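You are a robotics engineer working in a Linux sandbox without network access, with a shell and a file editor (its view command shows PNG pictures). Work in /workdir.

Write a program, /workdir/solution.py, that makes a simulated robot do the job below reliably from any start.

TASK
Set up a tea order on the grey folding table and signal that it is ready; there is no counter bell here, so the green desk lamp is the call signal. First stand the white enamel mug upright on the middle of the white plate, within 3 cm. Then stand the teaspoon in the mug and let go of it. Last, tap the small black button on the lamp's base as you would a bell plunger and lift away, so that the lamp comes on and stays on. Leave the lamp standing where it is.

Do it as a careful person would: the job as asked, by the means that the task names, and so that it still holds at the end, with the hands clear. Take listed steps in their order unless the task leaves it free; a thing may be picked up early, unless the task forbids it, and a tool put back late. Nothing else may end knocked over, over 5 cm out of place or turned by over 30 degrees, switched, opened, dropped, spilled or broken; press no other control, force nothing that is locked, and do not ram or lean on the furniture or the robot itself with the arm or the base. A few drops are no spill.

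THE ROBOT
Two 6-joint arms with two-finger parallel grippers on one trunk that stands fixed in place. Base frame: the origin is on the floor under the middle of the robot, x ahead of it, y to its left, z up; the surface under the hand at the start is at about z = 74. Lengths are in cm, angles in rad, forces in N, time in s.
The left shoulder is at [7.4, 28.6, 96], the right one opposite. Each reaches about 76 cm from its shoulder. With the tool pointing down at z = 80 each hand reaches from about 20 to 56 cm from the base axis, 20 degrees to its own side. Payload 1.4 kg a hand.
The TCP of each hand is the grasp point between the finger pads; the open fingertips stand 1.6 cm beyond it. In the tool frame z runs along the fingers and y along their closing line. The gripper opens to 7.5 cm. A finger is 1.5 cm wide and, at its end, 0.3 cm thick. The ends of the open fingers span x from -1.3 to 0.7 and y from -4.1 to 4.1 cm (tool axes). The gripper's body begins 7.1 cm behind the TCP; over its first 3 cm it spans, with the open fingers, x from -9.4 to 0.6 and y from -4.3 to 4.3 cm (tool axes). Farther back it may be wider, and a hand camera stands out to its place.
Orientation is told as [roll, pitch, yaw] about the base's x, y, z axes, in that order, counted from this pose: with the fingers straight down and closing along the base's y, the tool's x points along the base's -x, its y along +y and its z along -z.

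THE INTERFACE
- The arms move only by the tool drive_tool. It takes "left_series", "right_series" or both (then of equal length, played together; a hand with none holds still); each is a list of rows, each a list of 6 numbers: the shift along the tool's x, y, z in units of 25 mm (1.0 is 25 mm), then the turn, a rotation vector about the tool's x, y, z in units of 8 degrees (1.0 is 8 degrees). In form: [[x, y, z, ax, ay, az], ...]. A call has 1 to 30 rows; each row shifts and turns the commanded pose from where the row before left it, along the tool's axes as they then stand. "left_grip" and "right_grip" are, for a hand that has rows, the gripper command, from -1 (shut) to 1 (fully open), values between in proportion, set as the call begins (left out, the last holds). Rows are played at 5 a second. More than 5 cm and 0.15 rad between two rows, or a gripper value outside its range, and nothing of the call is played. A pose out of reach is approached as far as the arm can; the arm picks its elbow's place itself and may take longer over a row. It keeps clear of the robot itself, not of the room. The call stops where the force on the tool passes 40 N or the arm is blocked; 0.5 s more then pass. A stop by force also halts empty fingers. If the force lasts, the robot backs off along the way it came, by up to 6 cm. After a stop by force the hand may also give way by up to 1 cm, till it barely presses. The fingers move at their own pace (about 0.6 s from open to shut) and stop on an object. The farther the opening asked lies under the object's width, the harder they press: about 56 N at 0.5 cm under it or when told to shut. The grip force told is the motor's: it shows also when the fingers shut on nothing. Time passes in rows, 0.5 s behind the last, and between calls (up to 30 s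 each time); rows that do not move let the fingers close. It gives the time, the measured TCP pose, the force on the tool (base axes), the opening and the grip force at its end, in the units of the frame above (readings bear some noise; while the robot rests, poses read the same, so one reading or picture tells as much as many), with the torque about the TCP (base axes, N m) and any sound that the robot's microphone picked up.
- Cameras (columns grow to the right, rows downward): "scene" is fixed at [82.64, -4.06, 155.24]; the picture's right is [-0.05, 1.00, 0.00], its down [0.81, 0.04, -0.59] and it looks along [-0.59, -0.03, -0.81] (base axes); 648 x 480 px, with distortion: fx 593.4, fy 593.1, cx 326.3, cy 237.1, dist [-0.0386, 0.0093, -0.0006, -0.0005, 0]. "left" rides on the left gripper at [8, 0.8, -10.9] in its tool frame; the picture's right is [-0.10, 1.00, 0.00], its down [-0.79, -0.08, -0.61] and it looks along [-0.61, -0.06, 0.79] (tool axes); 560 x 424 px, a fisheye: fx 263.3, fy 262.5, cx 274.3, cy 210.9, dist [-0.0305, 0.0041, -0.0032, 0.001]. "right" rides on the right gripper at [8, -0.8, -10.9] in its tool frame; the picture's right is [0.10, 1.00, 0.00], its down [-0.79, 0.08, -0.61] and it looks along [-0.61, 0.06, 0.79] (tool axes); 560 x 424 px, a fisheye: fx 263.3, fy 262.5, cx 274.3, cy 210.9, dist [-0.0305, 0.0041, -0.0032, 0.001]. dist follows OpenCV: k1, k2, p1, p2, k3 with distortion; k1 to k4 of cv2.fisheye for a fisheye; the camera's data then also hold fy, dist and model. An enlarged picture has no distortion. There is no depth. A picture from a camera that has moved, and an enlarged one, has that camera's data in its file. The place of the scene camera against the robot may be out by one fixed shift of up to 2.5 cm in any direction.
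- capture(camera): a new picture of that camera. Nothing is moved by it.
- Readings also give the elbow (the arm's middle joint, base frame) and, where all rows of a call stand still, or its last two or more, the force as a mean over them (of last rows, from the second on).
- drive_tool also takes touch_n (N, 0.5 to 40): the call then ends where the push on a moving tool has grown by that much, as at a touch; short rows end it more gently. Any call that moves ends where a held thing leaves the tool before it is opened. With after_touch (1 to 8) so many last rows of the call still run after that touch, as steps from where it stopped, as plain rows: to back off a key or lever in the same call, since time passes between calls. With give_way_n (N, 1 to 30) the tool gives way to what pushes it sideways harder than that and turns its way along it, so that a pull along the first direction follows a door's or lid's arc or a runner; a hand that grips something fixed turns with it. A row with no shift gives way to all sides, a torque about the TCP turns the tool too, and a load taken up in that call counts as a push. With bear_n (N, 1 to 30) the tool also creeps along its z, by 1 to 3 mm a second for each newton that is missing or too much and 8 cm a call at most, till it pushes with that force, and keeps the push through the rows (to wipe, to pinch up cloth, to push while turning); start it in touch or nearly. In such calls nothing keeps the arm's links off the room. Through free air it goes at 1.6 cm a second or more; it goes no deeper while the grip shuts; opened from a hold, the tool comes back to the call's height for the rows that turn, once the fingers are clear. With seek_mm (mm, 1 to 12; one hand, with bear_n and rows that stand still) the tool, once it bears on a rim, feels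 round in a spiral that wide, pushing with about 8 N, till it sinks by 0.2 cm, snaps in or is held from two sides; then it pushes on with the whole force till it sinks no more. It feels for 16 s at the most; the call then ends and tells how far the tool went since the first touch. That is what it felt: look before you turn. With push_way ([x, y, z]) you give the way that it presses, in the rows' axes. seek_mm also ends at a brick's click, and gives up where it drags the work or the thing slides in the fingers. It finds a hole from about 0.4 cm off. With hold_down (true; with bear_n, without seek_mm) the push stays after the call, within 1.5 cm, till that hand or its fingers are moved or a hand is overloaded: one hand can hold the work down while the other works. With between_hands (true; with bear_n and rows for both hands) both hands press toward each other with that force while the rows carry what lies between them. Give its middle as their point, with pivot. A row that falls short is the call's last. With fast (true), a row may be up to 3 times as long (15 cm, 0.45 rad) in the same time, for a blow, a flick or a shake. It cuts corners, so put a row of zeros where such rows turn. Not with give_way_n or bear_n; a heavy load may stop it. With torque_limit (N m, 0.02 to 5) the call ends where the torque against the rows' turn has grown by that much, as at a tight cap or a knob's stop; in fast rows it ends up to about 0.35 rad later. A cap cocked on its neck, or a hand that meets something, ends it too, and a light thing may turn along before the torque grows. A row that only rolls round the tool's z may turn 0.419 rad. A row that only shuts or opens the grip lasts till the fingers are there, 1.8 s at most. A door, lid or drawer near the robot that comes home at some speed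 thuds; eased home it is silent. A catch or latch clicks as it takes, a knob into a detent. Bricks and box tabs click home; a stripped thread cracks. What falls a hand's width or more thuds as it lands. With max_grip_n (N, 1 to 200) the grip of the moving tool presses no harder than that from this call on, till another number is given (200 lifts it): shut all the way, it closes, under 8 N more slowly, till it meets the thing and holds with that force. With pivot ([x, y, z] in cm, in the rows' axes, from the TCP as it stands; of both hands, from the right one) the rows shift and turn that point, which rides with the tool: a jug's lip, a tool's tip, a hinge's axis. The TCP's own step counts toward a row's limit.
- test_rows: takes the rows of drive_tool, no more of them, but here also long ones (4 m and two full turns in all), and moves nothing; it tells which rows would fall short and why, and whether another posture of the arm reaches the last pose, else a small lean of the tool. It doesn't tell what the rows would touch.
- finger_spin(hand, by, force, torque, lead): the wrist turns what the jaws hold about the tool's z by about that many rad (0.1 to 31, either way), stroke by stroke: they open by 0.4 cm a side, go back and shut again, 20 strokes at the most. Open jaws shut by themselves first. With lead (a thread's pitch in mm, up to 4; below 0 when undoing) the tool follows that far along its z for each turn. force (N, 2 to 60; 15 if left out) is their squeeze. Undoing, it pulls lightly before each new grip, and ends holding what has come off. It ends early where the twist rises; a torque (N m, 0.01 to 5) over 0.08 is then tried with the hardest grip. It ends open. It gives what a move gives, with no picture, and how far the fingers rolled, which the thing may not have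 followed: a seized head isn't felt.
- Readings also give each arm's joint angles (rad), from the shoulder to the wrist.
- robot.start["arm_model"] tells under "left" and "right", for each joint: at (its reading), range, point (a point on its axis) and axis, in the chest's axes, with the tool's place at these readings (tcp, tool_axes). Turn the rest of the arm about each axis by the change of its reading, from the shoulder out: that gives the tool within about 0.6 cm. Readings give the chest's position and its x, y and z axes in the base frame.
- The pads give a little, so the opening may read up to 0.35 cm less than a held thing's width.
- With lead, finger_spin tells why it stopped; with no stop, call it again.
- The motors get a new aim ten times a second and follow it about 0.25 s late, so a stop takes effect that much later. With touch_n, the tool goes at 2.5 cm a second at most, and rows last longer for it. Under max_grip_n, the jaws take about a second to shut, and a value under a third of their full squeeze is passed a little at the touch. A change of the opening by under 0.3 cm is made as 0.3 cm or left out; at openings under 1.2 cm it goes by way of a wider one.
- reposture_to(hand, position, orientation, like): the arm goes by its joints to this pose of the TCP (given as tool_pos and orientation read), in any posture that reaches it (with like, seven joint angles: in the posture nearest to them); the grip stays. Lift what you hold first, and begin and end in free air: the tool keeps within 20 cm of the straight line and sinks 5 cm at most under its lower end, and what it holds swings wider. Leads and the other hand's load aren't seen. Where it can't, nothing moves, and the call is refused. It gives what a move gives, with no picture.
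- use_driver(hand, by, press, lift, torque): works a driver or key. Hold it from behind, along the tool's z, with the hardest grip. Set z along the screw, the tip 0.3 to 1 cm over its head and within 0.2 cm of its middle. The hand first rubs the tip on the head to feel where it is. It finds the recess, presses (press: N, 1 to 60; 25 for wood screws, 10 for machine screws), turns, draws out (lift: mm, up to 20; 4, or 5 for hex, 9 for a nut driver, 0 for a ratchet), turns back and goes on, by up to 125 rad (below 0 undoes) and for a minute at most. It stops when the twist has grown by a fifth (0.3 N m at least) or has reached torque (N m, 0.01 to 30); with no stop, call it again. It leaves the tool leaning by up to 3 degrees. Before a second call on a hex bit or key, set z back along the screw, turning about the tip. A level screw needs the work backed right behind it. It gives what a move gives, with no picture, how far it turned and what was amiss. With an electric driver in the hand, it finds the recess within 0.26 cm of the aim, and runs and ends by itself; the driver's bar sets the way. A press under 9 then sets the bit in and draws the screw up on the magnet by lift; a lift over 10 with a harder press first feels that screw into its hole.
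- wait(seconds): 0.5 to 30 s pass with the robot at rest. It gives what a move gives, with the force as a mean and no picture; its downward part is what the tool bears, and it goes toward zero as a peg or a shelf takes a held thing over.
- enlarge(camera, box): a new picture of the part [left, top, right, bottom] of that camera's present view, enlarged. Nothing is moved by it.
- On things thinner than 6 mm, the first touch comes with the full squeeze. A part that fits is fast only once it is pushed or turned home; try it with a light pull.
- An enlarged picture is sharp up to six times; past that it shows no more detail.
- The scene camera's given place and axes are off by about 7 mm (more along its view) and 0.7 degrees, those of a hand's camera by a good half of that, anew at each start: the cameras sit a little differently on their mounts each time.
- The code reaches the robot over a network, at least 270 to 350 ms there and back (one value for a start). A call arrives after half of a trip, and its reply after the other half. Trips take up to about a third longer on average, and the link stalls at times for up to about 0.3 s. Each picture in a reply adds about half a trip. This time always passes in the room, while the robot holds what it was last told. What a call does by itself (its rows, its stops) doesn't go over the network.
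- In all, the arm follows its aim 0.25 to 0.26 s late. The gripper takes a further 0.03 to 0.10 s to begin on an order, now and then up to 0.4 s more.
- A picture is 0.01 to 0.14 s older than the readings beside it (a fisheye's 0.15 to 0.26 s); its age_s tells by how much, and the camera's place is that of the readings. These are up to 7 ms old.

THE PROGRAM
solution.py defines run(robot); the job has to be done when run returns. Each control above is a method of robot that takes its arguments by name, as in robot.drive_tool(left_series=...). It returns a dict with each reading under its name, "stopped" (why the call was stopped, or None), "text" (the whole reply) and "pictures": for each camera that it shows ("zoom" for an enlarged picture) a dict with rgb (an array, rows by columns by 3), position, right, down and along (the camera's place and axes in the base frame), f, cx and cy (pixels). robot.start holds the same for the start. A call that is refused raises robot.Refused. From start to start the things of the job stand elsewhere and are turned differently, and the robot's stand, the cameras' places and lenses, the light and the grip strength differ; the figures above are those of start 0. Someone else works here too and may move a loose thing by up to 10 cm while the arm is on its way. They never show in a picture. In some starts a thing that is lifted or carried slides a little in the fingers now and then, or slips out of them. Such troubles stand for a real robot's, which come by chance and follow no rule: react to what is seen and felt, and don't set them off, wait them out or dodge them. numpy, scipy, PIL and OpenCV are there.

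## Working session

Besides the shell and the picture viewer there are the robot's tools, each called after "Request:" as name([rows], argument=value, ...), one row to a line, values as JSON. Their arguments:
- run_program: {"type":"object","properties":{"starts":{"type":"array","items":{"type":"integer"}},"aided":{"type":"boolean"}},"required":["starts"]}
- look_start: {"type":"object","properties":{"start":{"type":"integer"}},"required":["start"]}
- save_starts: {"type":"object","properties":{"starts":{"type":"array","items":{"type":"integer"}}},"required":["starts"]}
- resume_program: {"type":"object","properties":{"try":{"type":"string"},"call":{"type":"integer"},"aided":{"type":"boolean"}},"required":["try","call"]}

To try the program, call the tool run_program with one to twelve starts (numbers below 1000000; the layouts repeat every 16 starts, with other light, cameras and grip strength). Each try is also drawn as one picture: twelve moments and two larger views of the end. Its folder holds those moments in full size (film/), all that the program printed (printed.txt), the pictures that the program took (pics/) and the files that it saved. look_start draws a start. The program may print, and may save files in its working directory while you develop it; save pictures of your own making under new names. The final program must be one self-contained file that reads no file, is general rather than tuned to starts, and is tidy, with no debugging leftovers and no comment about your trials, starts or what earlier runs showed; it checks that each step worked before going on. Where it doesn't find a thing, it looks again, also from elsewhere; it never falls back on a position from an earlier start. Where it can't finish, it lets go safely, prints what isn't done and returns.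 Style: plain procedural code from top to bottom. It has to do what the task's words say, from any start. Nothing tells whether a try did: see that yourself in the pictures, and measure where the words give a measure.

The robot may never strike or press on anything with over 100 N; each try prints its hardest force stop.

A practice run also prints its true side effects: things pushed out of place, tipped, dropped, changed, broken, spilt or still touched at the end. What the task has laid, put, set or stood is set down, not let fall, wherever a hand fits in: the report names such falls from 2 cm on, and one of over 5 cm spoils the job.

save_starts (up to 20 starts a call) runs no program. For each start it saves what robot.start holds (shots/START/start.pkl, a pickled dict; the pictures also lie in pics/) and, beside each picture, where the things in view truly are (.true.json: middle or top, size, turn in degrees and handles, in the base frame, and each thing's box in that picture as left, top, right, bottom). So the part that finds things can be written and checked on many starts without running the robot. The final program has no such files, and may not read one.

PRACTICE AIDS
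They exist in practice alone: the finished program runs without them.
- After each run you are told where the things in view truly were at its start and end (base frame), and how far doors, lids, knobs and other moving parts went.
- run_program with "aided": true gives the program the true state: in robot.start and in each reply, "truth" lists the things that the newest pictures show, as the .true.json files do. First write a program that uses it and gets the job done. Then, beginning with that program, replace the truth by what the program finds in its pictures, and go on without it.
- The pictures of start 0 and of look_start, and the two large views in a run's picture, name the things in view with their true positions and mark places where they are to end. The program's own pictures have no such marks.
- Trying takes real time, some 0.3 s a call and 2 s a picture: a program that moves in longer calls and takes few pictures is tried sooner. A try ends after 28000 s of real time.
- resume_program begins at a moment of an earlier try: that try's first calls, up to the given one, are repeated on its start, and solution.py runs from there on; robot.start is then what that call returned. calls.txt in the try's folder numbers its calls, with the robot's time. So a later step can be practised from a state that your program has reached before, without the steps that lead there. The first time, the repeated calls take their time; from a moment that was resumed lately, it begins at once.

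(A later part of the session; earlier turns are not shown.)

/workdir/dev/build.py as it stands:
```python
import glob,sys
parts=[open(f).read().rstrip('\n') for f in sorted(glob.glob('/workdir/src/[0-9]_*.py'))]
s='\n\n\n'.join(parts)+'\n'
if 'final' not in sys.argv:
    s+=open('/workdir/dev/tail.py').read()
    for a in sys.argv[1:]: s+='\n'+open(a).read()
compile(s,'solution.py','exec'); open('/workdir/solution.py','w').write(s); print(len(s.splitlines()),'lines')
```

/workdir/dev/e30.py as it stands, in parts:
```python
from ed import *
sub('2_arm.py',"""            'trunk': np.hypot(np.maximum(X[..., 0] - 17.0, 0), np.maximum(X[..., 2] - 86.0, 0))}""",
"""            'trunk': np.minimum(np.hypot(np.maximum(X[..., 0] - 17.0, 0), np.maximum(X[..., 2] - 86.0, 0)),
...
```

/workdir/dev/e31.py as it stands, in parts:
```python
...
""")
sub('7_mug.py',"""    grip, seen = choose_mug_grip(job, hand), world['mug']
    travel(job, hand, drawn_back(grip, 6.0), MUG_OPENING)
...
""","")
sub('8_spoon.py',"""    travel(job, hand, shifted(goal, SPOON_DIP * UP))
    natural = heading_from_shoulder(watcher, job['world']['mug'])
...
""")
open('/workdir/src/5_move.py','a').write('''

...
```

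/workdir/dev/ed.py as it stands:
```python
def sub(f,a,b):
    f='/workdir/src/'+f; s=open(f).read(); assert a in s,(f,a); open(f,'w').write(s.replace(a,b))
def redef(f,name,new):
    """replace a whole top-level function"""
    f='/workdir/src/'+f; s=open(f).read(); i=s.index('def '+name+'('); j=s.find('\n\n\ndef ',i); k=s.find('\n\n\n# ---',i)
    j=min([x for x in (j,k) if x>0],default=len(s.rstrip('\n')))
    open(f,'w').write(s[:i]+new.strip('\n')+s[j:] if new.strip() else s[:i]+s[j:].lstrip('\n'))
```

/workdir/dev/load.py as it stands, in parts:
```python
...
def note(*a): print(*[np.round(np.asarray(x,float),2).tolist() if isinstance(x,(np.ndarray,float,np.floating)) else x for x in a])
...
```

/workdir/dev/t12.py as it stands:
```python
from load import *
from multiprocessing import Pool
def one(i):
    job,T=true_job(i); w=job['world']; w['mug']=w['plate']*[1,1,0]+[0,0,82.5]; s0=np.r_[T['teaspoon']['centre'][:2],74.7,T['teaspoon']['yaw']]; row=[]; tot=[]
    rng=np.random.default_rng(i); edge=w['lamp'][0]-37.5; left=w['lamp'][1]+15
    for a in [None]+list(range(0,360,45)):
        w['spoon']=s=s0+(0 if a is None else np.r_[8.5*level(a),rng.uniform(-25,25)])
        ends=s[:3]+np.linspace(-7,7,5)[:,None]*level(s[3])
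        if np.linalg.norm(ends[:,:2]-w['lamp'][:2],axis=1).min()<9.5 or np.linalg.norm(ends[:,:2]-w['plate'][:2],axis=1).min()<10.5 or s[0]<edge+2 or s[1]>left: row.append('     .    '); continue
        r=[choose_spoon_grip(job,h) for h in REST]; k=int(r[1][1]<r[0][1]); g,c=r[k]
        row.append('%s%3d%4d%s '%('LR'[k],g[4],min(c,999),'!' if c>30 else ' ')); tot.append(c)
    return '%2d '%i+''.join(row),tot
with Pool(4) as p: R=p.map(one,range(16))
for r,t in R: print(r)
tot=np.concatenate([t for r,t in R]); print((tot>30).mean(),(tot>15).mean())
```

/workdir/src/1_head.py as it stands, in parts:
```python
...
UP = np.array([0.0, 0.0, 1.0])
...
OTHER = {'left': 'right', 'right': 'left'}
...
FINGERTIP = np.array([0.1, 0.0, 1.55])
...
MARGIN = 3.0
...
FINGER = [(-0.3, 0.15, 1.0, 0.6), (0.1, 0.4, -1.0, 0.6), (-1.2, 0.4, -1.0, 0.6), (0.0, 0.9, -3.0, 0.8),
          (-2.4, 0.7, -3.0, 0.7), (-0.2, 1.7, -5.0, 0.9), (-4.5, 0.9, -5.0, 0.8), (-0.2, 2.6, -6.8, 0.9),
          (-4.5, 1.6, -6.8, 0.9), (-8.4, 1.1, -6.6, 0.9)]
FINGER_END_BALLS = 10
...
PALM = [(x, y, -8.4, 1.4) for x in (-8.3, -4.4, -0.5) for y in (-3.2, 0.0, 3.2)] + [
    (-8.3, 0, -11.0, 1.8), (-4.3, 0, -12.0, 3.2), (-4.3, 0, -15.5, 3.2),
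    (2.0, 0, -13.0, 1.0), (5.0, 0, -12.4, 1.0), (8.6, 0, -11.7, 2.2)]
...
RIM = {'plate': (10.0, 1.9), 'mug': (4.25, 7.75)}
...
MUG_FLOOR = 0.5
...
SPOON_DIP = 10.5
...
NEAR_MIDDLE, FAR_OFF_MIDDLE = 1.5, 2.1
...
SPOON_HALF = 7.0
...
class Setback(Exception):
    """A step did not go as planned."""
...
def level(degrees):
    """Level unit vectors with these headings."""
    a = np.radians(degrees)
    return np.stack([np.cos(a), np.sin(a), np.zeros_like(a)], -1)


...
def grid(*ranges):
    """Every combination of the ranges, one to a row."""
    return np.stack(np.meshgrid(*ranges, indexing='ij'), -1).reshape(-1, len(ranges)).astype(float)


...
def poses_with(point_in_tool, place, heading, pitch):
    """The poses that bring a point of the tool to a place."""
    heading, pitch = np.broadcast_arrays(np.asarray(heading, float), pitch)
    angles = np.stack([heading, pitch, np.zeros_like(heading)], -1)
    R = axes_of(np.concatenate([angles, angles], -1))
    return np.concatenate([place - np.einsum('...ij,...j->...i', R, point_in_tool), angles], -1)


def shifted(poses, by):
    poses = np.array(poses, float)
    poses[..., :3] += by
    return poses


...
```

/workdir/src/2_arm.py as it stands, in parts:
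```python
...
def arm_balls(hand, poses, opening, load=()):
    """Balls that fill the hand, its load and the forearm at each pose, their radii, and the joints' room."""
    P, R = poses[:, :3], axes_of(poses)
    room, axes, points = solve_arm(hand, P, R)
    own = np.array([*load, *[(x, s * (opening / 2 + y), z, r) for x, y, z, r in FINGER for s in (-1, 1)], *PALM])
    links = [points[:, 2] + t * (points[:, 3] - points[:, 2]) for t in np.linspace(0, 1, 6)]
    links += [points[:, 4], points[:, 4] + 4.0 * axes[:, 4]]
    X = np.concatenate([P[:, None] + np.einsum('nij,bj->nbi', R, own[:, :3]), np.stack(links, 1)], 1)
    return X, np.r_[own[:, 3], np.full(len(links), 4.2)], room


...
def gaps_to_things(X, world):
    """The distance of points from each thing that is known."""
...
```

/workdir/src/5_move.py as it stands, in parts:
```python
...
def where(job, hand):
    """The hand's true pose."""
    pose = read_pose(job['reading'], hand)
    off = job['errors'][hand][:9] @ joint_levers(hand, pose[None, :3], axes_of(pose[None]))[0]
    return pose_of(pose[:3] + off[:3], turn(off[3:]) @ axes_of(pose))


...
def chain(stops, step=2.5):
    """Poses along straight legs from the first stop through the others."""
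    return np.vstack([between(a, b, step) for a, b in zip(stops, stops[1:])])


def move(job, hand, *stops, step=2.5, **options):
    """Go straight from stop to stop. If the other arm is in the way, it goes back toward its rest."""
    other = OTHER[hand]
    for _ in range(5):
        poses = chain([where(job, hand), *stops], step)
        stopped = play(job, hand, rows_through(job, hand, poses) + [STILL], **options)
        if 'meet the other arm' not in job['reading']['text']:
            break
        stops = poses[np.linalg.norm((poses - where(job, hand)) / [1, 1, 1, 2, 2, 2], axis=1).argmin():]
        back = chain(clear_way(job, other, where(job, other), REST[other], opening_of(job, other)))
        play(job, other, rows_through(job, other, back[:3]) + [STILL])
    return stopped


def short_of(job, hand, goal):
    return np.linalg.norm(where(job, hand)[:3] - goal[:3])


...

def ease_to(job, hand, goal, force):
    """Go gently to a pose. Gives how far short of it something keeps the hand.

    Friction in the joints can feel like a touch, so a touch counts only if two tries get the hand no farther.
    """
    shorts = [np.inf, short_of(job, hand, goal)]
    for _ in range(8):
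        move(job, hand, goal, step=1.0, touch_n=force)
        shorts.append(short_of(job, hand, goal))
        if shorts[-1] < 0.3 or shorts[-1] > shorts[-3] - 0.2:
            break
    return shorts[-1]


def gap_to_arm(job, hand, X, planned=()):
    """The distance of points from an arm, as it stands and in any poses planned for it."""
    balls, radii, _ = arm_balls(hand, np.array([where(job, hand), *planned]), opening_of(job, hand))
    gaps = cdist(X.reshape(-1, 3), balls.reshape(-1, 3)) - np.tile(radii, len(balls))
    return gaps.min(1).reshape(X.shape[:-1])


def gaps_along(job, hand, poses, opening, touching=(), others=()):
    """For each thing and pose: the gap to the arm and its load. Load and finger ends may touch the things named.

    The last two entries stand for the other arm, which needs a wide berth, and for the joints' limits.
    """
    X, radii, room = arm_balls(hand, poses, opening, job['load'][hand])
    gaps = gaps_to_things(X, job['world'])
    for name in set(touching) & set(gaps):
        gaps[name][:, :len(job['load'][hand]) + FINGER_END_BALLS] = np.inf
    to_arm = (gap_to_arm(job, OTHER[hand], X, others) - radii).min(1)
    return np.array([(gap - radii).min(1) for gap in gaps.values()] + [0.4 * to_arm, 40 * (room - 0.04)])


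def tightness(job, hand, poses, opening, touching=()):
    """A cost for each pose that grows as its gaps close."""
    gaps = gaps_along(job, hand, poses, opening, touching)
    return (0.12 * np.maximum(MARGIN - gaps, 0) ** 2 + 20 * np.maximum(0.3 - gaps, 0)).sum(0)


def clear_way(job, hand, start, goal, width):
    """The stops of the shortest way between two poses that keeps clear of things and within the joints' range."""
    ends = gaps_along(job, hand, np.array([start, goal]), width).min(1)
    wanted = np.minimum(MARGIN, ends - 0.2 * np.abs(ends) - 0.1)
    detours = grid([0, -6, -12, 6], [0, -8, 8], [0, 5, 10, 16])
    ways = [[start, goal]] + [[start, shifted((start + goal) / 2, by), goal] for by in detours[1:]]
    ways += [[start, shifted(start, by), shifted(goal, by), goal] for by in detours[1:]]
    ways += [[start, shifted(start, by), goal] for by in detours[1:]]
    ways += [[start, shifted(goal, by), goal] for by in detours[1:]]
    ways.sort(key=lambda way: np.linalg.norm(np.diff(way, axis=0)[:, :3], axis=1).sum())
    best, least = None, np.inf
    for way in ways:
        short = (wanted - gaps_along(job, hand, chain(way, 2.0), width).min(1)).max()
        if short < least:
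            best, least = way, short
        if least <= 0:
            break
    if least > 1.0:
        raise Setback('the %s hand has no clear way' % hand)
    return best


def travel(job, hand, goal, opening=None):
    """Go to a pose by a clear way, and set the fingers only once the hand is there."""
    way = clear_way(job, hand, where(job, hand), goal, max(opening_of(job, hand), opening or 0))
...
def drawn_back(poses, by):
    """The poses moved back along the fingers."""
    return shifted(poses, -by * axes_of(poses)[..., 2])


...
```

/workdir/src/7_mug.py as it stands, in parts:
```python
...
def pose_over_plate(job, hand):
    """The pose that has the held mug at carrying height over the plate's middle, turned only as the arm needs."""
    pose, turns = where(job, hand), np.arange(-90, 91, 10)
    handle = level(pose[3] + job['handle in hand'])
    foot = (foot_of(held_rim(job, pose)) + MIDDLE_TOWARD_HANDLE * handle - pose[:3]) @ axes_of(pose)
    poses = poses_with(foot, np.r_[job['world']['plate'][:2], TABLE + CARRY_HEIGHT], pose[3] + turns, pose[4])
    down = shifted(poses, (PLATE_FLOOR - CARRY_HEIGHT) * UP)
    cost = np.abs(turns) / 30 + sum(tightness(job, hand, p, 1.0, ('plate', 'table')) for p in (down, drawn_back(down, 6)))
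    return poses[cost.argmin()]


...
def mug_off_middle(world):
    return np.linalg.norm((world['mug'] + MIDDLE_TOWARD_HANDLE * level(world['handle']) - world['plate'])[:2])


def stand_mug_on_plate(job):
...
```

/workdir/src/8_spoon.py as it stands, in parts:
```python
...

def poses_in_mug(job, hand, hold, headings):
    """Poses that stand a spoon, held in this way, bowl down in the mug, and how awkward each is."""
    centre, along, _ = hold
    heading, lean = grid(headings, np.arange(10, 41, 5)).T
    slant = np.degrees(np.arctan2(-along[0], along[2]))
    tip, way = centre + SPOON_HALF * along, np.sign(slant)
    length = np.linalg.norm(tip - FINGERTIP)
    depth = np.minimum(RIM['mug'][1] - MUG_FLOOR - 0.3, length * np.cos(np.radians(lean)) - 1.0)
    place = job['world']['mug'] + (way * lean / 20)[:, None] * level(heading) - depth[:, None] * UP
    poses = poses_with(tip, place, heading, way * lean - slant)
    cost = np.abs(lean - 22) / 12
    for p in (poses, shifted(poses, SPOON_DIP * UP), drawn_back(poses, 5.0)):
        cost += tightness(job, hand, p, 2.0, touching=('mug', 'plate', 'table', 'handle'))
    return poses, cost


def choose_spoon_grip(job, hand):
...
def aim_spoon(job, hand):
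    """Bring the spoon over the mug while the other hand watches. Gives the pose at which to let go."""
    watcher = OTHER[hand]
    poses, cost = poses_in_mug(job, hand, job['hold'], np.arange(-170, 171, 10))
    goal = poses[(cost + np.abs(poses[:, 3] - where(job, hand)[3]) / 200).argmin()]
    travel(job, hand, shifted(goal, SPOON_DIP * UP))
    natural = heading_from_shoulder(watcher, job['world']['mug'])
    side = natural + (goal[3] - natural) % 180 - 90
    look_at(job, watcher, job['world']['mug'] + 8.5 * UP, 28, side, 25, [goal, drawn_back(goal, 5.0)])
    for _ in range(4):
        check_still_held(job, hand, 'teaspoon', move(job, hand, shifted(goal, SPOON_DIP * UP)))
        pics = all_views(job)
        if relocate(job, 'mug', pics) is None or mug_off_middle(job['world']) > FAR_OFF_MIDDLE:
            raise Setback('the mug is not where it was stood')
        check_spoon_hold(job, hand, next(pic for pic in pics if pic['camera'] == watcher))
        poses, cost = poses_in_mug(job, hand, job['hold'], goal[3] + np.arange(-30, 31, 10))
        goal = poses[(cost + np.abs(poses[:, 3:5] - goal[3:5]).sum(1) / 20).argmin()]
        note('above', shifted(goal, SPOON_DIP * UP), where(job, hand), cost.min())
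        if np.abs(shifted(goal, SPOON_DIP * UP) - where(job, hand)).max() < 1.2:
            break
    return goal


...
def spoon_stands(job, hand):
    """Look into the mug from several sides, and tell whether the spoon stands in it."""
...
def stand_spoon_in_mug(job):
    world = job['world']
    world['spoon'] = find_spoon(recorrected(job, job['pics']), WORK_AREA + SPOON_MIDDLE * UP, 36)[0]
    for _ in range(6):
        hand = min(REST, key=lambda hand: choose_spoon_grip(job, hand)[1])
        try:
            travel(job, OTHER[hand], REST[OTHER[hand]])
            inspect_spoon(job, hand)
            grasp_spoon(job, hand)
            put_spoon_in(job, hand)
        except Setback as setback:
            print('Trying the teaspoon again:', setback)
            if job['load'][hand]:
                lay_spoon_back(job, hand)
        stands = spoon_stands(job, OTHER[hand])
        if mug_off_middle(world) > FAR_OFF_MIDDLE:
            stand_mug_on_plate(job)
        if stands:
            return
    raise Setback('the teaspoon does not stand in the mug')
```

```bash
cd /workdir; cat > dev/e32.py <<'E'
from ed import *
redef('5_move.py','ease_to','''
def ease_to(job, hand, goal, force):
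    """Go gently to a pose. Gives how far short of it something keeps the hand.

    Friction can feel like a touch or hold the soft joints still, so the hand counts as held only when it has
    stopped twice without gain or its command has run well ahead of it; that lead is then taken back.
    """
    lead, halts = np.zeros(3), 0
    for _ in range(8):
        before = short_of(job, hand, goal)
        stopped = move(job, hand, goal, step=1.0, touch_n=force)
        short = short_of(job, hand, goal)
        if short < 0.3:
            return short
        lead = np.zeros(3) if stopped else lead + (goal - where(job, hand))[:3]
        halts += bool(stopped) and short > before - 0.15
        if halts == 2 or np.linalg.norm(lead) > 3.0:
            break
    note('held', short, lead, halts)
    move(job, hand, shifted(where(job, hand), -0.7 * lead))
    return short
''')
redef('5_move.py','gaps_along','''
def gaps_along(job, hand, poses, opening, load=(), touching=(), others=()):
    """For each thing and pose: the gap to the arm and its load. The finger ends may touch the things named.

    The last two entries stand for the other arm, which needs a wide berth, and for the joints' limits.
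    """
    X, radii, room = arm_balls(hand, poses, opening, load)
    gaps = gaps_to_things(X, job['world'])
    for name in set(touching) & set(gaps):
        gaps[name][:, :FINGER_END_BALLS] = np.inf
    to_arm = (gap_to_arm(job, OTHER[hand], X, others) - radii).min(1)
    return np.array([(gap - radii).min(1) for gap in gaps.values()] + [0.4 * to_arm, 40 * (room - 0.04)])
''')
sub('5_move.py','gaps = gaps_along(job, hand, poses, opening, touching)','gaps = gaps_along(job, hand, poses, opening, touching=touching)')
sub('2_arm.py',"own = np.array([*load, *[(x, s * (opening / 2 + y), z, r) for x, y, z, r in FINGER for s in (-1, 1)], *PALM])",
 "own = np.array([(x, s * (opening / 2 + y), z, r) for x, y, z, r in FINGER for s in (-1, 1)] + PALM + list(load))")
redef('5_move.py','clear_way','''
def clear_way(job, hand, start, goal, width):
    """The stops of the shortest way between two poses that keeps clear of things and within the joints' range."""
    detours = grid([0, -6, -12, 6], [0, -8, 8], [0, 5, 10, 16])[1:]
    ways = [[start, goal]] + [[start, shifted((start + goal) / 2, by), goal] for by in detours]
    ways += [[start, shifted(start, by), shifted(goal, by), goal] for by in detours]
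    ways += [[start, shifted(end, by), goal] for by in detours for end in (start, goal)]
    ways.sort(key=lambda way: np.linalg.norm(np.diff(way, axis=0)[:, :3], axis=1).sum())
    best, least = None, np.inf
    for way in ways:
        poses = np.vstack([start, chain(way, 2.0)])
        gaps = gaps_along(job, hand, poses, width, job['load'][hand])
        ends = gaps[:, [0, -1], None]
        leaving = np.minimum(ends - 0.3 + 0.25 * cdist(poses[[0, -1], :3], poses[:, :3]), 1.0)
        wanted = np.maximum(ends - 0.2 * np.abs(ends) - 0.1, leaving).min(1)
        short = (np.minimum(wanted, MARGIN) - gaps).max()
        if short < least:
            best, least = way, short
        if least <= 0:
            break
    if least > 1.0:
        raise Setback('the %s hand has no clear way' % hand)
    return best
''')
sub('7_mug.py',"tightness(job, hand, p, 1.0, ('plate', 'table'))","tightness(job, hand, p, 1.0)")
redef('8_spoon.py','poses_in_mug','''
def poses_in_mug(job, hand, hold, headings):
    """Poses that stand a spoon, held in this way, bowl down in the mug, and how awkward each is."""
    centre, along, _ = hold
    heading, lean, raised = grid(headings, np.arange(10, 41, 5), [0.3, 1.5]).T
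    slant = np.degrees(np.arctan2(-along[0], along[2]))
    tip, way = centre + SPOON_HALF * along, np.sign(slant)
    length = np.linalg.norm(tip - FINGERTIP)
    depth = np.minimum(RIM['mug'][1] - MUG_FLOOR - raised, length * np.cos(np.radians(lean)) - 1.5)
    place = job['world']['mug'] + (way * lean / 20)[:, None] * level(heading) - depth[:, None] * UP
    poses = poses_with(tip, place, heading, way * lean - slant)
    cost = np.abs(lean - 22) / 12 + 1.5 * (raised - 0.3)
    for p in (poses, shifted(poses, SPOON_DIP * UP), drawn_back(poses, 5.0)):
        cost += tightness(job, hand, p, 2.0)
    return poses, cost
''')
sub('8_spoon.py',"if np.abs(shifted(goal, SPOON_DIP * UP) - where(job, hand)).max() < 1.2:","if (np.abs(shifted(goal, SPOON_DIP * UP) - where(job, hand)) < [1.2, 1.2, 1.5, 4, 4, 4]).all():")
sub('8_spoon.py',"""        if mug_off_middle(world) > FAR_OFF_MIDDLE:
            stand_mug_on_plate(job)
        if stands:
""","""        if mug_off_middle(world) > FAR_OFF_MIDDLE:
            world.pop('spoon stands', None)
            stand_mug_on_plate(job)
            stands = stands and spoon_stands(job, OTHER[hand])
        if stands:
""")
E
python3 dev/e32.py; sed -i "s/row.append('%s%3d%4d%s '%('LR'\[k\],g\[4\],min(c,999),'!' if c>30 else ' '))/row.append('%s%3d%4d%s '%('LR'[k],g[4],min(c,999),'!' if c>30 else ' '))/" dev/t12.py; time python3 dev/t12.py
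```

```text
 0 L-25   0  L-25   0  L-25   0  L-25   0       .         .         .    R-10   1  R  0   1  
 1 L  5   2  L 25   0  L 25   0  L  5   2  L-10  14  L-10  15  L-10  15       .    R-25   0  
 2 L-25   0  L  5   1       .         .         .    L-25   0  L-25   0  R 25   0  R-25   0  
 3 L-25   0  L-25   0  L-25   0  L-25   0  R 15   1  L 20   5  L  5   2  L-25   0  R 25  11  
 4 L-25   0  L-25   0  L-20   0  L-25   0  L-25   0  L-25   0  L-25   0  L-25   0       .    
 5 R 25   0  L-25   0       .         .         .         .    L 25  18  R 15   1  L-25   0  
 6 L-25   0  L-25   0       .         .         .         .    L-25   0  L-25   0  L-25   0  
 7 L  0   1       .    L-15   0  L-25   0  L-20   0  L-25   0  L-25   0  L  0   1       .    
 8 L  5   2  L 25   0       .         .         .         .    L-10  15  L  0   2  L 25   0  
 9 L-25   0  L 25   0  L-25   0  L-25   0  L 25   0  L 25   0  L 25   0  L 25   0  L 25   0  
10 L-25   0       .    L-25   0  L-25   0  L-25   0  L-25   0  L-25   0  L-25   0  L 25   0  
11 R-25   0       .         .    L 25   0  L 25   0  L 10   1  L-20   0  R-25   0  L 25   0  
12 L-25   0  L-25   0  L -5   1       .    L-25   0  L-25   0  R 25   0  R 25   0  L-25   0  
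13 L-15   0       .    L-25   1  L-25   0  L-25   0  L-25   0  L-25   0  L-15   0       .    
14 R 30   0       .         .    L-20   1  L-25   0  R 25   0  R 25   1  R 25   0       .    
15 L-20   0  L  0   1  L-20   0       .    L-25   0  L-25   0  L-25   0  L-20   0  L  0   1  
0.0 0.03571428571428571
real	1m26.363s
user	2m30.849s
sys	0m18.798s
```

```bash
cd /workdir; python3 dev/build.py
```

```text
1487 lines
```

Request:
run_program(starts=[1,17,24,23,31,21,18,30], aided=true)

```text
start 1: the program ran to its end; ended at 225 s after 135 calls; force stops 0; side effects: none; picture: runs/019_start1/film.png
truly, at the start (base frame, cm): enamel mug middle [56.9, -7.5, 78.0], turned -90.0 degrees; side plate middle [32.6, 5.2, 75.0], turned -151.0 degrees; teaspoon middle [32.4, 24.4, 74.7], turned 2.0 degrees; lamp button middle [54.2, 22.3, 76.6], slid to -0.0 (shut 0.0, open 0.3); lamp neck middle [59.5, 23.7, 91.3], turned to 0.2 degrees (shut -35.0, open 30.0); lamp gooseneck middle [60.7, 18.2, 96.7], turned to -0.0 degrees (shut -70.0, open 70.0); lamp shade middle [62.7, 11.4, 97.9], turned to 0.0 degrees (shut -50.0, open 40.0); desk lamp middle [59.2, 20.3, 80.8], turned -90.0 degrees; packet of labels middle [60.8, 33.6, 74.6], turned -90.0 degrees
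truly, at the end (base frame, cm): enamel mug middle [32.7, 3.9, 78.6], turned -83.0 degrees; side plate middle [32.6, 5.2, 75.0], turned -151.0 degrees; teaspoon middle [31.5, 3.0, 80.8], turned 69.0 degrees; lamp button middle [54.2, 22.3, 76.6], slid to -0.0 (shut 0.0, open 0.3); lamp neck middle [59.4, 23.7, 91.3], turned to 0.3 degrees (shut -35.0, open 30.0); lamp gooseneck middle [60.7, 18.2, 96.7], turned to -0.0 degrees (shut -70.0, open 70.0); packet of labels middle [60.8, 33.6, 74.6], turned -90.0 degrees; desk lamp middle [59.2, 20.3, 80.8], turned -90.0 degrees; lamp shade middle [62.6, 11.4, 97.8], turned to 0.1 degrees (shut -50.0, open 40.0)
truly, parts that move: lamp button slides from 0 (shut) to 3 (open) mm: -0 at the start, -0 to -0 on the way, -0 at the end; lamp neck turns from -35 (shut) to 30 (open) degrees: 0.2 at the start, 0.2 to 0.3 on the way, 0.3 at the end; lamp gooseneck turns from -70 (shut) to 70 (open) degrees: -0 at the start, -0 to -0 on the way, -0 at the end; lamp shade turns from -50 (shut) to 40 (open) degrees: 0 at the start, 0 to 0.1 on the way, 0.1 at the end; locking tongue turns from 0 (shut) to 60 (open) degrees: -6 at the start, -6 to -6 on the way, -6 at the end
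Done: mug on the plate
Done: teaspoon in the mug
Done: lamp on

start 17: the program ran to its end; ended at 262 s after 160 calls; force stops 0; side effects: none; picture: runs/019_start17/film.png
truly, at the start (base frame, cm): enamel mug middle [56.9, -7.5, 78.0], turned -90.0 degrees; side plate middle [32.6, 5.2, 75.0], turned -151.0 degrees; teaspoon middle [32.4, 24.4, 74.7], turned 2.0 degrees; lamp button middle [54.2, 22.3, 76.6], slid to -0.0 (shut 0.0, open 0.3); lamp gooseneck middle [60.7, 18.2, 96.7], turned to -0.0 degrees (shut -70.0, open 70.0); lamp neck middle [59.5, 23.7, 91.3], turned to 0.2 degrees (shut -35.0, open 30.0); lamp shade middle [62.7, 11.4, 97.9], turned to 0.0 degrees (shut -50.0, open 40.0); desk lamp middle [59.2, 20.3, 80.8], turned -90.0 degrees; packet of labels middle [60.8, 33.6, 74.6], turned -90.0 degrees
truly, at the end (base frame, cm): enamel mug middle [32.5, 4.1, 78.6], turned -84.0 degrees; side plate middle [32.6, 5.2, 75.0], turned -151.0 degrees; teaspoon middle [31.3, 3.3, 80.8], turned 67.0 degrees; lamp button middle [54.2, 22.3, 76.6], slid to -0.0 (shut 0.0, open 0.3); lamp neck middle [59.5, 23.7, 91.3], turned to 0.3 degrees (shut -35.0, open 30.0); lamp gooseneck middle [60.7, 18.2, 96.7], turned to -0.0 degrees (shut -70.0, open 70.0); packet of labels middle [60.8, 33.6, 74.6], turned -90.0 degrees; desk lamp middle [59.2, 20.3, 80.8], turned -90.0 degrees; lamp shade middle [62.7, 11.4, 97.8], turned to 0.1 degrees (shut -50.0, open 40.0)
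truly, parts that move: lamp button slides from 0 (shut) to 3 (open) mm: -0 at the start, -0 to -0 on the way, -0 at the end; lamp gooseneck turns from -70 (shut) to 70 (open) degrees: -0 at the start, -0 to -0 on the way, -0 at the end; lamp neck turns from -35 (shut) to 30 (open) degrees: 0.2 at the start, 0.2 to 0.3 on the way, 0.3 at the end; lamp shade turns from -50 (shut) to 40 (open) degrees: 0 at the start, 0 to 0.1 on the way, 0.1 at the end; locking tongue turns from 0 (shut) to 60 (open) degrees: -6 at the start, -6 to -6 on the way, -6 at the end; locking tab turns from 0 (shut) to 90 (open) degrees: -0 at the start, -0 to -0 on the way, -0 at the end
Trying the mug again: the mug is no longer where it was
Done: mug on the plate
Done: teaspoon in the mug
Done: lamp on

start 24: the program ran to its end; ended at 252 s after 149 calls; force stops 0; side effects: none; picture: runs/019_start24/film.png
truly, at the start (base frame, cm): enamel mug middle [55.9, -15.7, 78.0], turned -90.0 degrees; side plate middle [36.6, -3.0, 75.0], turned 97.0 degrees; teaspoon middle [31.3, 25.5, 74.7], turned 30.0 degrees; lamp button middle [54.2, 17.3, 76.6], slid to -0.0 (shut 0.0, open 0.3); lamp neck middle [59.5, 18.7, 91.3], turned to 0.2 degrees (shut -35.0, open 30.0); lamp gooseneck middle [60.7, 13.2, 96.7], turned to -0.0 degrees (shut -70.0, open 70.0); lamp shade middle [62.7, 6.4, 97.9], turned to 0.0 degrees (shut -50.0, open 40.0); desk lamp middle [59.2, 15.3, 80.8], turned -90.0 degrees; packet of labels middle [60.8, 28.6, 74.6], turned -90.0 degrees
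truly, at the end (base frame, cm): enamel mug middle [36.9, -3.9, 78.6], turned -80.0 degrees; side plate middle [36.6, -3.0, 75.0], turned 97.0 degrees; teaspoon middle [35.9, -4.4, 80.6], turned 54.0 degrees; lamp button middle [54.2, 17.3, 76.6], slid to -0.0 (shut 0.0, open 0.3); lamp neck middle [59.5, 18.7, 91.3], turned to 0.3 degrees (shut -35.0, open 30.0); packet of labels middle [60.8, 28.6, 74.6], turned -90.0 degrees; lamp gooseneck middle [60.7, 13.2, 96.7], turned to -0.0 degrees (shut -70.0, open 70.0)
truly, parts that move: lamp button slides from 0 (shut) to 3 (open) mm: -0 at the start, -0 to -0 on the way, -0 at the end; lamp neck turns from -35 (shut) to 30 (open) degrees: 0.2 at the start, 0.2 to 0.3 on the way, 0.3 at the end; lamp gooseneck turns from -70 (shut) to 70 (open) degrees: -0 at the start, -0 to -0 on the way, -0 at the end; lamp shade turns from -50 (shut) to 40 (open) degrees: 0 at the start, 0 to 0.1 on the way, 0.1 at the end; locking tongue turns from 0 (shut) to 60 (open) degrees: -6 at the start, -6 to -6 on the way, -6 at the end; locking tab turns from 0 (shut) to 90 (open) degrees: -0 at the start, -0 to -0 on the way, -0 at the end
Done: mug on the plate
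Trying the teaspoon again: the teaspoon is no longer where it was
Done: teaspoon in the mug
Done: lamp on

start 23: the program ran to its end; ended at 219 s after 129 calls; force stops 0; side effects: none; picture: runs/019_start23/film.png
truly, at the start (base frame, cm): enamel mug middle [54.8, -18.8, 78.0], turned -90.0 degrees; side plate middle [34.8, -8.0, 75.0], turned 63.0 degrees; teaspoon middle [39.8, 20.3, 74.7], turned -158.0 degrees; lamp button middle [54.2, 22.3, 76.6], slid to -0.0 (shut 0.0, open 0.3); lamp gooseneck middle [60.7, 18.2, 96.7], turned to -0.0 degrees (shut -70.0, open 70.0); lamp neck middle [59.5, 23.7, 91.3], turned to 0.2 degrees (shut -35.0, open 30.0); lamp shade middle [62.7, 11.4, 97.9], turned to 0.0 degrees (shut -50.0, open 40.0); desk lamp middle [59.2, 20.3, 80.8], turned -90.0 degrees; packet of labels middle [60.8, 33.6, 74.6], turned -90.0 degrees
truly, at the end (base frame, cm): enamel mug middle [35.1, -8.7, 78.6], turned -80.0 degrees; side plate middle [34.8, -8.0, 75.0], turned 63.0 degrees; teaspoon middle [36.6, -9.3, 80.9], turned 137.0 degrees; lamp button middle [54.2, 22.3, 76.6], slid to -0.0 (shut 0.0, open 0.3); lamp neck middle [59.4, 23.7, 91.3], turned to 0.3 degrees (shut -35.0, open 30.0); lamp gooseneck middle [60.7, 18.2, 96.7], turned to -0.0 degrees (shut -70.0, open 70.0); packet of labels middle [60.8, 33.6, 74.6], turned -90.0 degrees; desk lamp middle [59.2, 20.3, 80.8], turned -90.0 degrees; lamp shade middle [62.6, 11.4, 97.8], turned to 0.1 degrees (shut -50.0, open 40.0)
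truly, parts that move: lamp button slides from 0 (shut) to 3 (open) mm: -0 at the start, -0 to -0 on the way, -0 at the end; lamp gooseneck turns from -70 (shut) to 70 (open) degrees: -0 at the start, -0 to -0 on the way, -0 at the end; lamp neck turns from -35 (shut) to 30 (open) degrees: 0.2 at the start, 0.2 to 0.3 on the way, 0.3 at the end; lamp shade turns from -50 (shut) to 40 (open) degrees: 0 at the start, 0 to 0.1 on the way, 0.1 at the end; locking tongue turns from 0 (shut) to 60 (open) degrees: -6 at the start, -6 to -6 on the way, -6 at the end; locking tab turns from 0 (shut) to 90 (open) degrees: -0 at the start, -0 to -0 on the way, -0 at the end
Done: mug on the plate
Done: teaspoon in the mug
Done: lamp on

start 31: the program ran to its end; ended at 208 s after 130 calls; force stops 0; side effects: none; picture: runs/019_start31/film.png
truly, at the start (base frame, cm): enamel mug middle [52.9, -18.5, 78.0], turned -90.0 degrees; side plate middle [33.3, -0.7, 75.0], turned -67.0 degrees; teaspoon middle [34.0, 28.1, 74.7], turned -174.0 degrees; lamp button middle [54.2, 22.3, 76.6], slid to -0.0 (shut 0.0, open 0.3); lamp gooseneck middle [60.7, 18.2, 96.7], turned to -0.0 degrees (shut -70.0, open 70.0); lamp neck middle [59.5, 23.7, 91.3], turned to 0.2 degrees (shut -35.0, open 30.0); lamp shade middle [62.7, 11.4, 97.9], turned to 0.0 degrees (shut -50.0, open 40.0); desk lamp middle [59.2, 20.3, 80.8], turned -90.0 degrees
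truly, at the end (base frame, cm): enamel mug middle [33.1, -1.7, 78.6], turned -81.0 degrees; side plate middle [33.3, -0.7, 75.0], turned -67.0 degrees; teaspoon middle [35.1, 1.2, 80.9], turned -149.0 degrees; lamp button middle [54.2, 22.3, 76.6], slid to -0.0 (shut 0.0, open 0.3); lamp neck middle [59.4, 23.7, 91.3], turned to 0.3 degrees (shut -35.0, open 30.0); lamp gooseneck middle [60.7, 18.2, 96.7], turned to -0.0 degrees (shut -70.0, open 70.0); packet of labels middle [60.8, 33.6, 74.6], turned -90.0 degrees; desk lamp middle [59.2, 20.3, 80.8], turned -90.0 degrees
truly, parts that move: lamp button slides from 0 (shut) to 3 (open) mm: -0 at the start, -0 to -0 on the way, -0 at the end; lamp gooseneck turns from -70 (shut) to 70 (open) degrees: -0 at the start, -0 to -0 on the way, -0 at the end; lamp neck turns from -35 (shut) to 30 (open) degrees: 0.2 at the start, 0.2 to 0.3 on the way, 0.3 at the end; lamp shade turns from -50 (shut) to 40 (open) degrees: 0 at the start, 0 to 0.1 on the way, 0.1 at the end; locking tongue turns from 0 (shut) to 60 (open) degrees: -6 at the start, -6 to -6 on the way, -6 at the end; locking tab turns from 0 (shut) to 90 (open) degrees: -0 at the start, -0 to -0 on the way, -0 at the end
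Done: mug on the plate
Done: teaspoon in the mug
Done: lamp on

start 21: the program ran to its end; ended at 243 s after 146 calls; force stops 0; side effects: none; picture: runs/019_start21/film.png
truly, at the start (base frame, cm): enamel mug middle [60.8, -21.6, 78.0], turned -90.0 degrees; side plate middle [43.5, -15.4, 75.0], turned -98.0 degrees; teaspoon middle [30.7, 25.4, 74.7], turned 56.0 degrees; lamp button middle [54.2, 17.3, 76.6], slid to -0.0 (shut 0.0, open 0.3); lamp gooseneck middle [60.7, 13.2, 96.7], turned to -0.0 degrees (shut -70.0, open 70.0); lamp neck middle [59.5, 18.7, 91.3], turned to 0.2 degrees (shut -35.0, open 30.0); lamp shade middle [62.7, 6.4, 97.9], turned to 0.0 degrees (shut -50.0, open 40.0); desk lamp middle [59.2, 15.3, 80.8], turned -90.0 degrees
truly, at the end (base frame, cm): enamel mug middle [43.2, -16.1, 78.6], turned -81.0 degrees; side plate middle [43.5, -15.4, 75.0], turned -98.0 degrees; teaspoon middle [44.0, -17.2, 80.9], turned 111.0 degrees; lamp button middle [54.2, 17.3, 76.6], slid to -0.0 (shut 0.0, open 0.3); lamp neck middle [59.4, 18.8, 91.3], turned to 0.3 degrees (shut -35.0, open 30.0); packet of labels middle [60.8, 28.6, 74.6], turned -90.0 degrees; lamp gooseneck middle [60.7, 13.2, 96.7], turned to -0.0 degrees (shut -70.0, open 70.0); desk lamp middle [59.2, 15.3, 80.8], turned -90.0 degrees
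truly, parts that move: lamp button slides from 0 (shut) to 3 (open) mm: -0 at the start, -0 to -0 on the way, -0 at the end; lamp gooseneck turns from -70 (shut) to 70 (open) degrees: -0 at the start, -0 to -0 on the way, -0 at the end; lamp neck turns from -35 (shut) to 30 (open) degrees: 0.2 at the start, 0.2 to 0.3 on the way, 0.3 at the end; lamp shade turns from -50 (shut) to 40 (open) degrees: 0 at the start, 0 to 0.1 on the way, 0.1 at the end; locking tongue turns from 0 (shut) to 60 (open) degrees: -6 at the start, -6 to -6 on the way, -6 at the end; locking tab turns from 0 (shut) to 90 (open) degrees: -0 at the start, -0 to -0 on the way, -0 at the end
Trying the mug again: the mug is no longer where it was
Done: mug on the plate
Done: teaspoon in the mug
Done: lamp on

start 18: the program ran to its end; ended at 206 s after 125 calls; force stops 0; side effects: none; picture: runs/019_start18/film.png
truly, at the start (base frame, cm): enamel mug middle [50.8, -11.9, 78.0], turned -90.0 degrees; side plate middle [31.9, -2.9, 75.0], turned -170.0 degrees; teaspoon middle [30.8, 26.8, 74.7], turned 140.0 degrees; lamp button middle [49.2, 17.3, 76.6], slid to -0.0 (shut 0.0, open 0.3); lamp gooseneck middle [55.7, 13.2, 96.7], turned to -0.0 degrees (shut -70.0, open 70.0); lamp neck middle [54.5, 18.7, 91.3], turned to 0.2 degrees (shut -35.0, open 30.0); lamp shade middle [57.7, 6.4, 97.9], turned to 0.0 degrees (shut -50.0, open 40.0); desk lamp middle [54.2, 15.3, 80.8], turned -90.0 degrees; packet of labels middle [55.8, 28.6, 74.6], turned -90.0 degrees; pencil eraser middle [62.5, 28.1, 74.8], turned -98.0 degrees
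truly, at the end (base frame, cm): enamel mug middle [32.2, -3.3, 78.6], turned -84.0 degrees; side plate middle [31.9, -2.9, 75.0], turned -170.0 degrees; teaspoon middle [33.8, -3.8, 80.9], turned 137.0 degrees; lamp button middle [49.2, 17.3, 76.6], slid to -0.0 (shut 0.0, open 0.3); lamp neck middle [54.4, 18.7, 91.3], turned to 0.3 degrees (shut -35.0, open 30.0); packet of labels middle [55.8, 28.6, 74.6], turned -90.0 degrees; lamp gooseneck middle [55.7, 13.2, 96.7], turned to -0.0 degrees (shut -70.0, open 70.0); desk lamp middle [54.2, 15.3, 80.8], turned -90.0 degrees; pencil eraser middle [62.5, 28.1, 74.8], turned -98.0 degrees; lamp shade middle [57.6, 6.4, 97.8], turned to 0.1 degrees (shut -50.0, open 40.0)
truly, parts that move: lamp button slides from 0 (shut) to 3 (open) mm: -0 at the start, -0 to -0 on the way, -0 at the end; lamp gooseneck turns from -70 (shut) to 70 (open) degrees: -0 at the start, -0 to -0 on the way, -0 at the end; lamp neck turns from -35 (shut) to 30 (open) degrees: 0.2 at the start, 0.2 to 0.3 on the way, 0.3 at the end; lamp shade turns from -50 (shut) to 40 (open) degrees: 0 at the start, 0 to 0.1 on the way, 0.1 at the end; locking tongue turns from 0 (shut) to 60 (open) degrees: -6 at the start, -6 to -6 on the way, -6 at the end; locking tab turns from 0 (shut) to 90 (open) degrees: -0 at the start, -0 to -0 on the way, -0 at the end
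Done: mug on the plate
Done: teaspoon in the mug
Done: lamp on

start 30: the program ran to its end; ended at 212 s after 128 calls; force stops 0; side effects: none; picture: runs/019_start30/film.png
truly, at the start (base frame, cm): enamel mug middle [60.6, -7.6, 78.0], turned -90.0 degrees; side plate middle [34.9, -7.9, 75.0], turned 25.0 degrees; teaspoon middle [45.8, 13.8, 74.7], turned 98.0 degrees; lamp button middle [54.2, 12.3, 76.6], slid to -0.0 (shut 0.0, open 0.3); lamp neck middle [59.5, 13.7, 91.3], turned to 0.2 degrees (shut -35.0, open 30.0); lamp gooseneck middle [60.7, 8.2, 96.7], turned to -0.0 degrees (shut -70.0, open 70.0); lamp shade middle [62.7, 1.4, 97.9], turned to 0.0 degrees (shut -50.0, open 40.0); desk lamp middle [59.2, 10.3, 80.8], turned -90.0 degrees; packet of labels middle [60.8, 23.6, 74.6], turned -90.0 degrees
truly, at the end (base frame, cm): enamel mug middle [35.0, -8.5, 78.6], turned -98.0 degrees; side plate middle [34.9, -7.9, 75.0], turned 25.0 degrees; teaspoon middle [36.8, -8.7, 80.7], turned 127.0 degrees; lamp button middle [54.2, 12.3, 76.6], slid to -0.0 (shut 0.0, open 0.3); lamp neck middle [59.4, 13.7, 91.3], turned to 0.3 degrees (shut -35.0, open 30.0); packet of labels middle [60.8, 23.6, 74.6], turned -90.0 degrees
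truly, parts that move: lamp button slides from 0 (shut) to 3 (open) mm: -0 at the start, -0 to -0 on the way, -0 at the end; lamp neck turns from -35 (shut) to 30 (open) degrees: 0.2 at the start, 0.2 to 0.3 on the way, 0.3 at the end; lamp gooseneck turns from -70 (shut) to 70 (open) degrees: -0 at the start, -0 to -0 on the way, -0 at the end; lamp shade turns from -50 (shut) to 40 (open) degrees: 0 at the start, 0 to 0.1 on the way, 0.1 at the end
Done: mug on the plate
Done: teaspoon in the mug
Done: lamp on
```

```bash
cd /workdir; cat dev/t10.py; time python3 dev/t10.py; python3 - <<'E'
import sys; sys.path.insert(0,'dev')
from load import *
import re
# sizes of the moves by the other worker seen so far
for d in sorted(glob.glob('/workdir/runs/01[5-9]*')):
    s,log=pickle.load(open(d+'/log.pkl','rb')); last={}; o=[]
    for k,(n,kk,r) in enumerate(log):
        for t in r.get('truth',[]):
            nm=t['name']; c=np.array(t['centre'])
            if nm in('enamel mug','teaspoon','side plate'):
                if nm in last and np.linalg.norm(c-last[nm][0])>2 and abs(c[2]-last[nm][0][2])<0.15 and c[2]<78.2 and last[nm][1]: o.append((nm[-4:],k+1,last[nm][0][:2].tolist(),(c-last[nm][0])[:2].round(1).tolist(),round(t.get('yaw',0)-last[nm][2])))
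                last[nm]=(c,True,t.get('yaw',0))
    if o: print(d[-11:],o)
E
```

```text
from load import *
import load
def costs(job,hand):
    grips,cost=mug_grips(job['world'])
    cost=cost+np.abs(grips[:,3]-heading_from_shoulder(hand,grips[:,:3]))/80
    for poses in (drawn_back(grips,6.0),drawn_back(grips,3.0),grips,lifted(grips,job['world'])):
        cost+=tightness(job,hand,poses,MUG_OPENING,touching=('mug','handle'))
    return grips,cost
tot=[];
for i in range(16):
    job,T=true_job(i); w=job['world']; m0=w['mug'].copy(); row=[]
    for a in [None]+list(range(0,360,30)):
        w['mug']=m0+(0 if a is None else 8.5*level(a))
        if np.linalg.norm(w['mug'][:2]-w['lamp'][:2])<13.5 or np.linalg.norm(w['mug'][:2]-w['plate'][:2])<14.5: row.append('   .     '); continue
        g,c=costs(job,'right'); k=c.argmin(); kind='w' if k<266 else 's' if k<284 else 'l'
        row.append('%s%2d%4d%s '%(kind,g[k,4],min(c[k],999),'!' if c[k]>30 else ' ')); 
        if a is not None: tot.append(c[k])
    print('%2d'%i,''.join(row))
tot=np.array(tot); print((tot>30).mean(),(tot>15).mean())
 0 w10   0  w30   1  w30   1  w20   1  w10   0  w10   0     .        .        .     w10   0  w10   0  w10   0  w20   0  
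 1 w20   0  w40   2  w50   2  s50   2  s40   1  w20   1  w10   0  w10   0  w10   0  w10   0  w10   0  w20   1  w30   1  
 2 w10   0  w30   1  s50   2  s40   1  s40   1  w10   0     .        .     w10   0  w10   0  w10   0  w10   0  w10   0  
 3 w50   2  w60   4  w60  23  w60  63! s60  51! s50   2  s40   1     .        .     w20   0  w30   1  w40   1  w50   2  
 4 w20   0  w50   2  w40   2  w40   1  w30   1  w20   0  w10   0  w10   0  w10   0  w10   0  w20   0  w30   1  w40   1  
 5 w20   0  w40   1  w40   1  w40   2  w20   1     .        .        .        .     w10   0  w20   0  w30   1  w40   1  
 6 s50   2  w60  65! w60 313!    .        .        .        .     w20   1  w10   1  w10   0  w40   2  w50   2  w60   3  
 7 w10   0  w30   1  w30   1  w20   0  w10   0  w10   0     .     w10   0  w10   0  w10   0  w10   0  w10   0  w20   0  
 8 w10   0  w30   1  w40   2  w40   2  w20   1  w10   0     .     w10   0  w10   0  w10   0  w10   0  w20   0  w30   1  
 9 w20   0  w40   1  w40   2  w40   1  w20   1  w10   0     .        .        .     w10   0  w10   0  w20   0  w30   1  
10 w10   0  w30   1  w30   1  w40   2  w10   0  w10   0  w10   0  w10   0  w10   0  w10   0  w10   0  w20   0  w30   1  
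11 w20   0  w40   1  w40   1  w30   1  w20   1  w10   0     .        .     w10   0  w10   0  w10   0  w30   1  w30   1  
12 s40   2  w60  30! w60 257!    .        .        .        .     w10   0  w10   0  w10   0  w20   1  w50   2  w60   3  
13 w50   3  w60 475! w60 567! w60 317! w60 135! w60  14  w50   2  w30   1  w30   1  w30   1  w40   1  w60   3  w60  79! 
14 s40   2  w60  45! w60 235!    .        .        .        .     w10   0  w10   0  w10   0  w20   1  w50   2  w60   3  
15 w10   0  w20   0  w20   0  w20   0  w10   0  w10   0  w10   0  w10   0  w10   0  w10   0  w10   0  w10   0  w20   0  
0.08024691358024691 0.08641975308641975
015_start13 [(' mug', 28, [69.7, -9.4], [4.5, 7.9], 2)]
/016_start6 [(' mug', 28, [61.3, -6.4], [-6.6, -2.6], 1)]
/016_start8 [('poon', 68, [31.3, 25.5], [-2.6, -5.6], -9)]
017_start39 [(' mug', 28, [54.8, -18.8], [6.7, 3.8], 3)]
017_start43 [(' mug', 28, [59.3, -17.6], [2.1, -5.7], -1)]
017_start44 [(' mug', 28, [59.9, -7.0], [-5.5, -0.4], 0)]
018_start42 [(' mug', 31, [57.5, -23.3], [7.6, -0.8], -1)]
019_start17 [(' mug', 31, [56.9, -7.5], [6.2, -3.5], 1)]
019_start21 [(' mug', 31, [60.8, -21.6], [-3.1, -3.9], 2)]
019_start24 [('poon', 80, [31.3, 25.5], [0.2, -10.2], 12)]
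real	0m10.264s
user	0m9.256s
sys	0m1.103s
```

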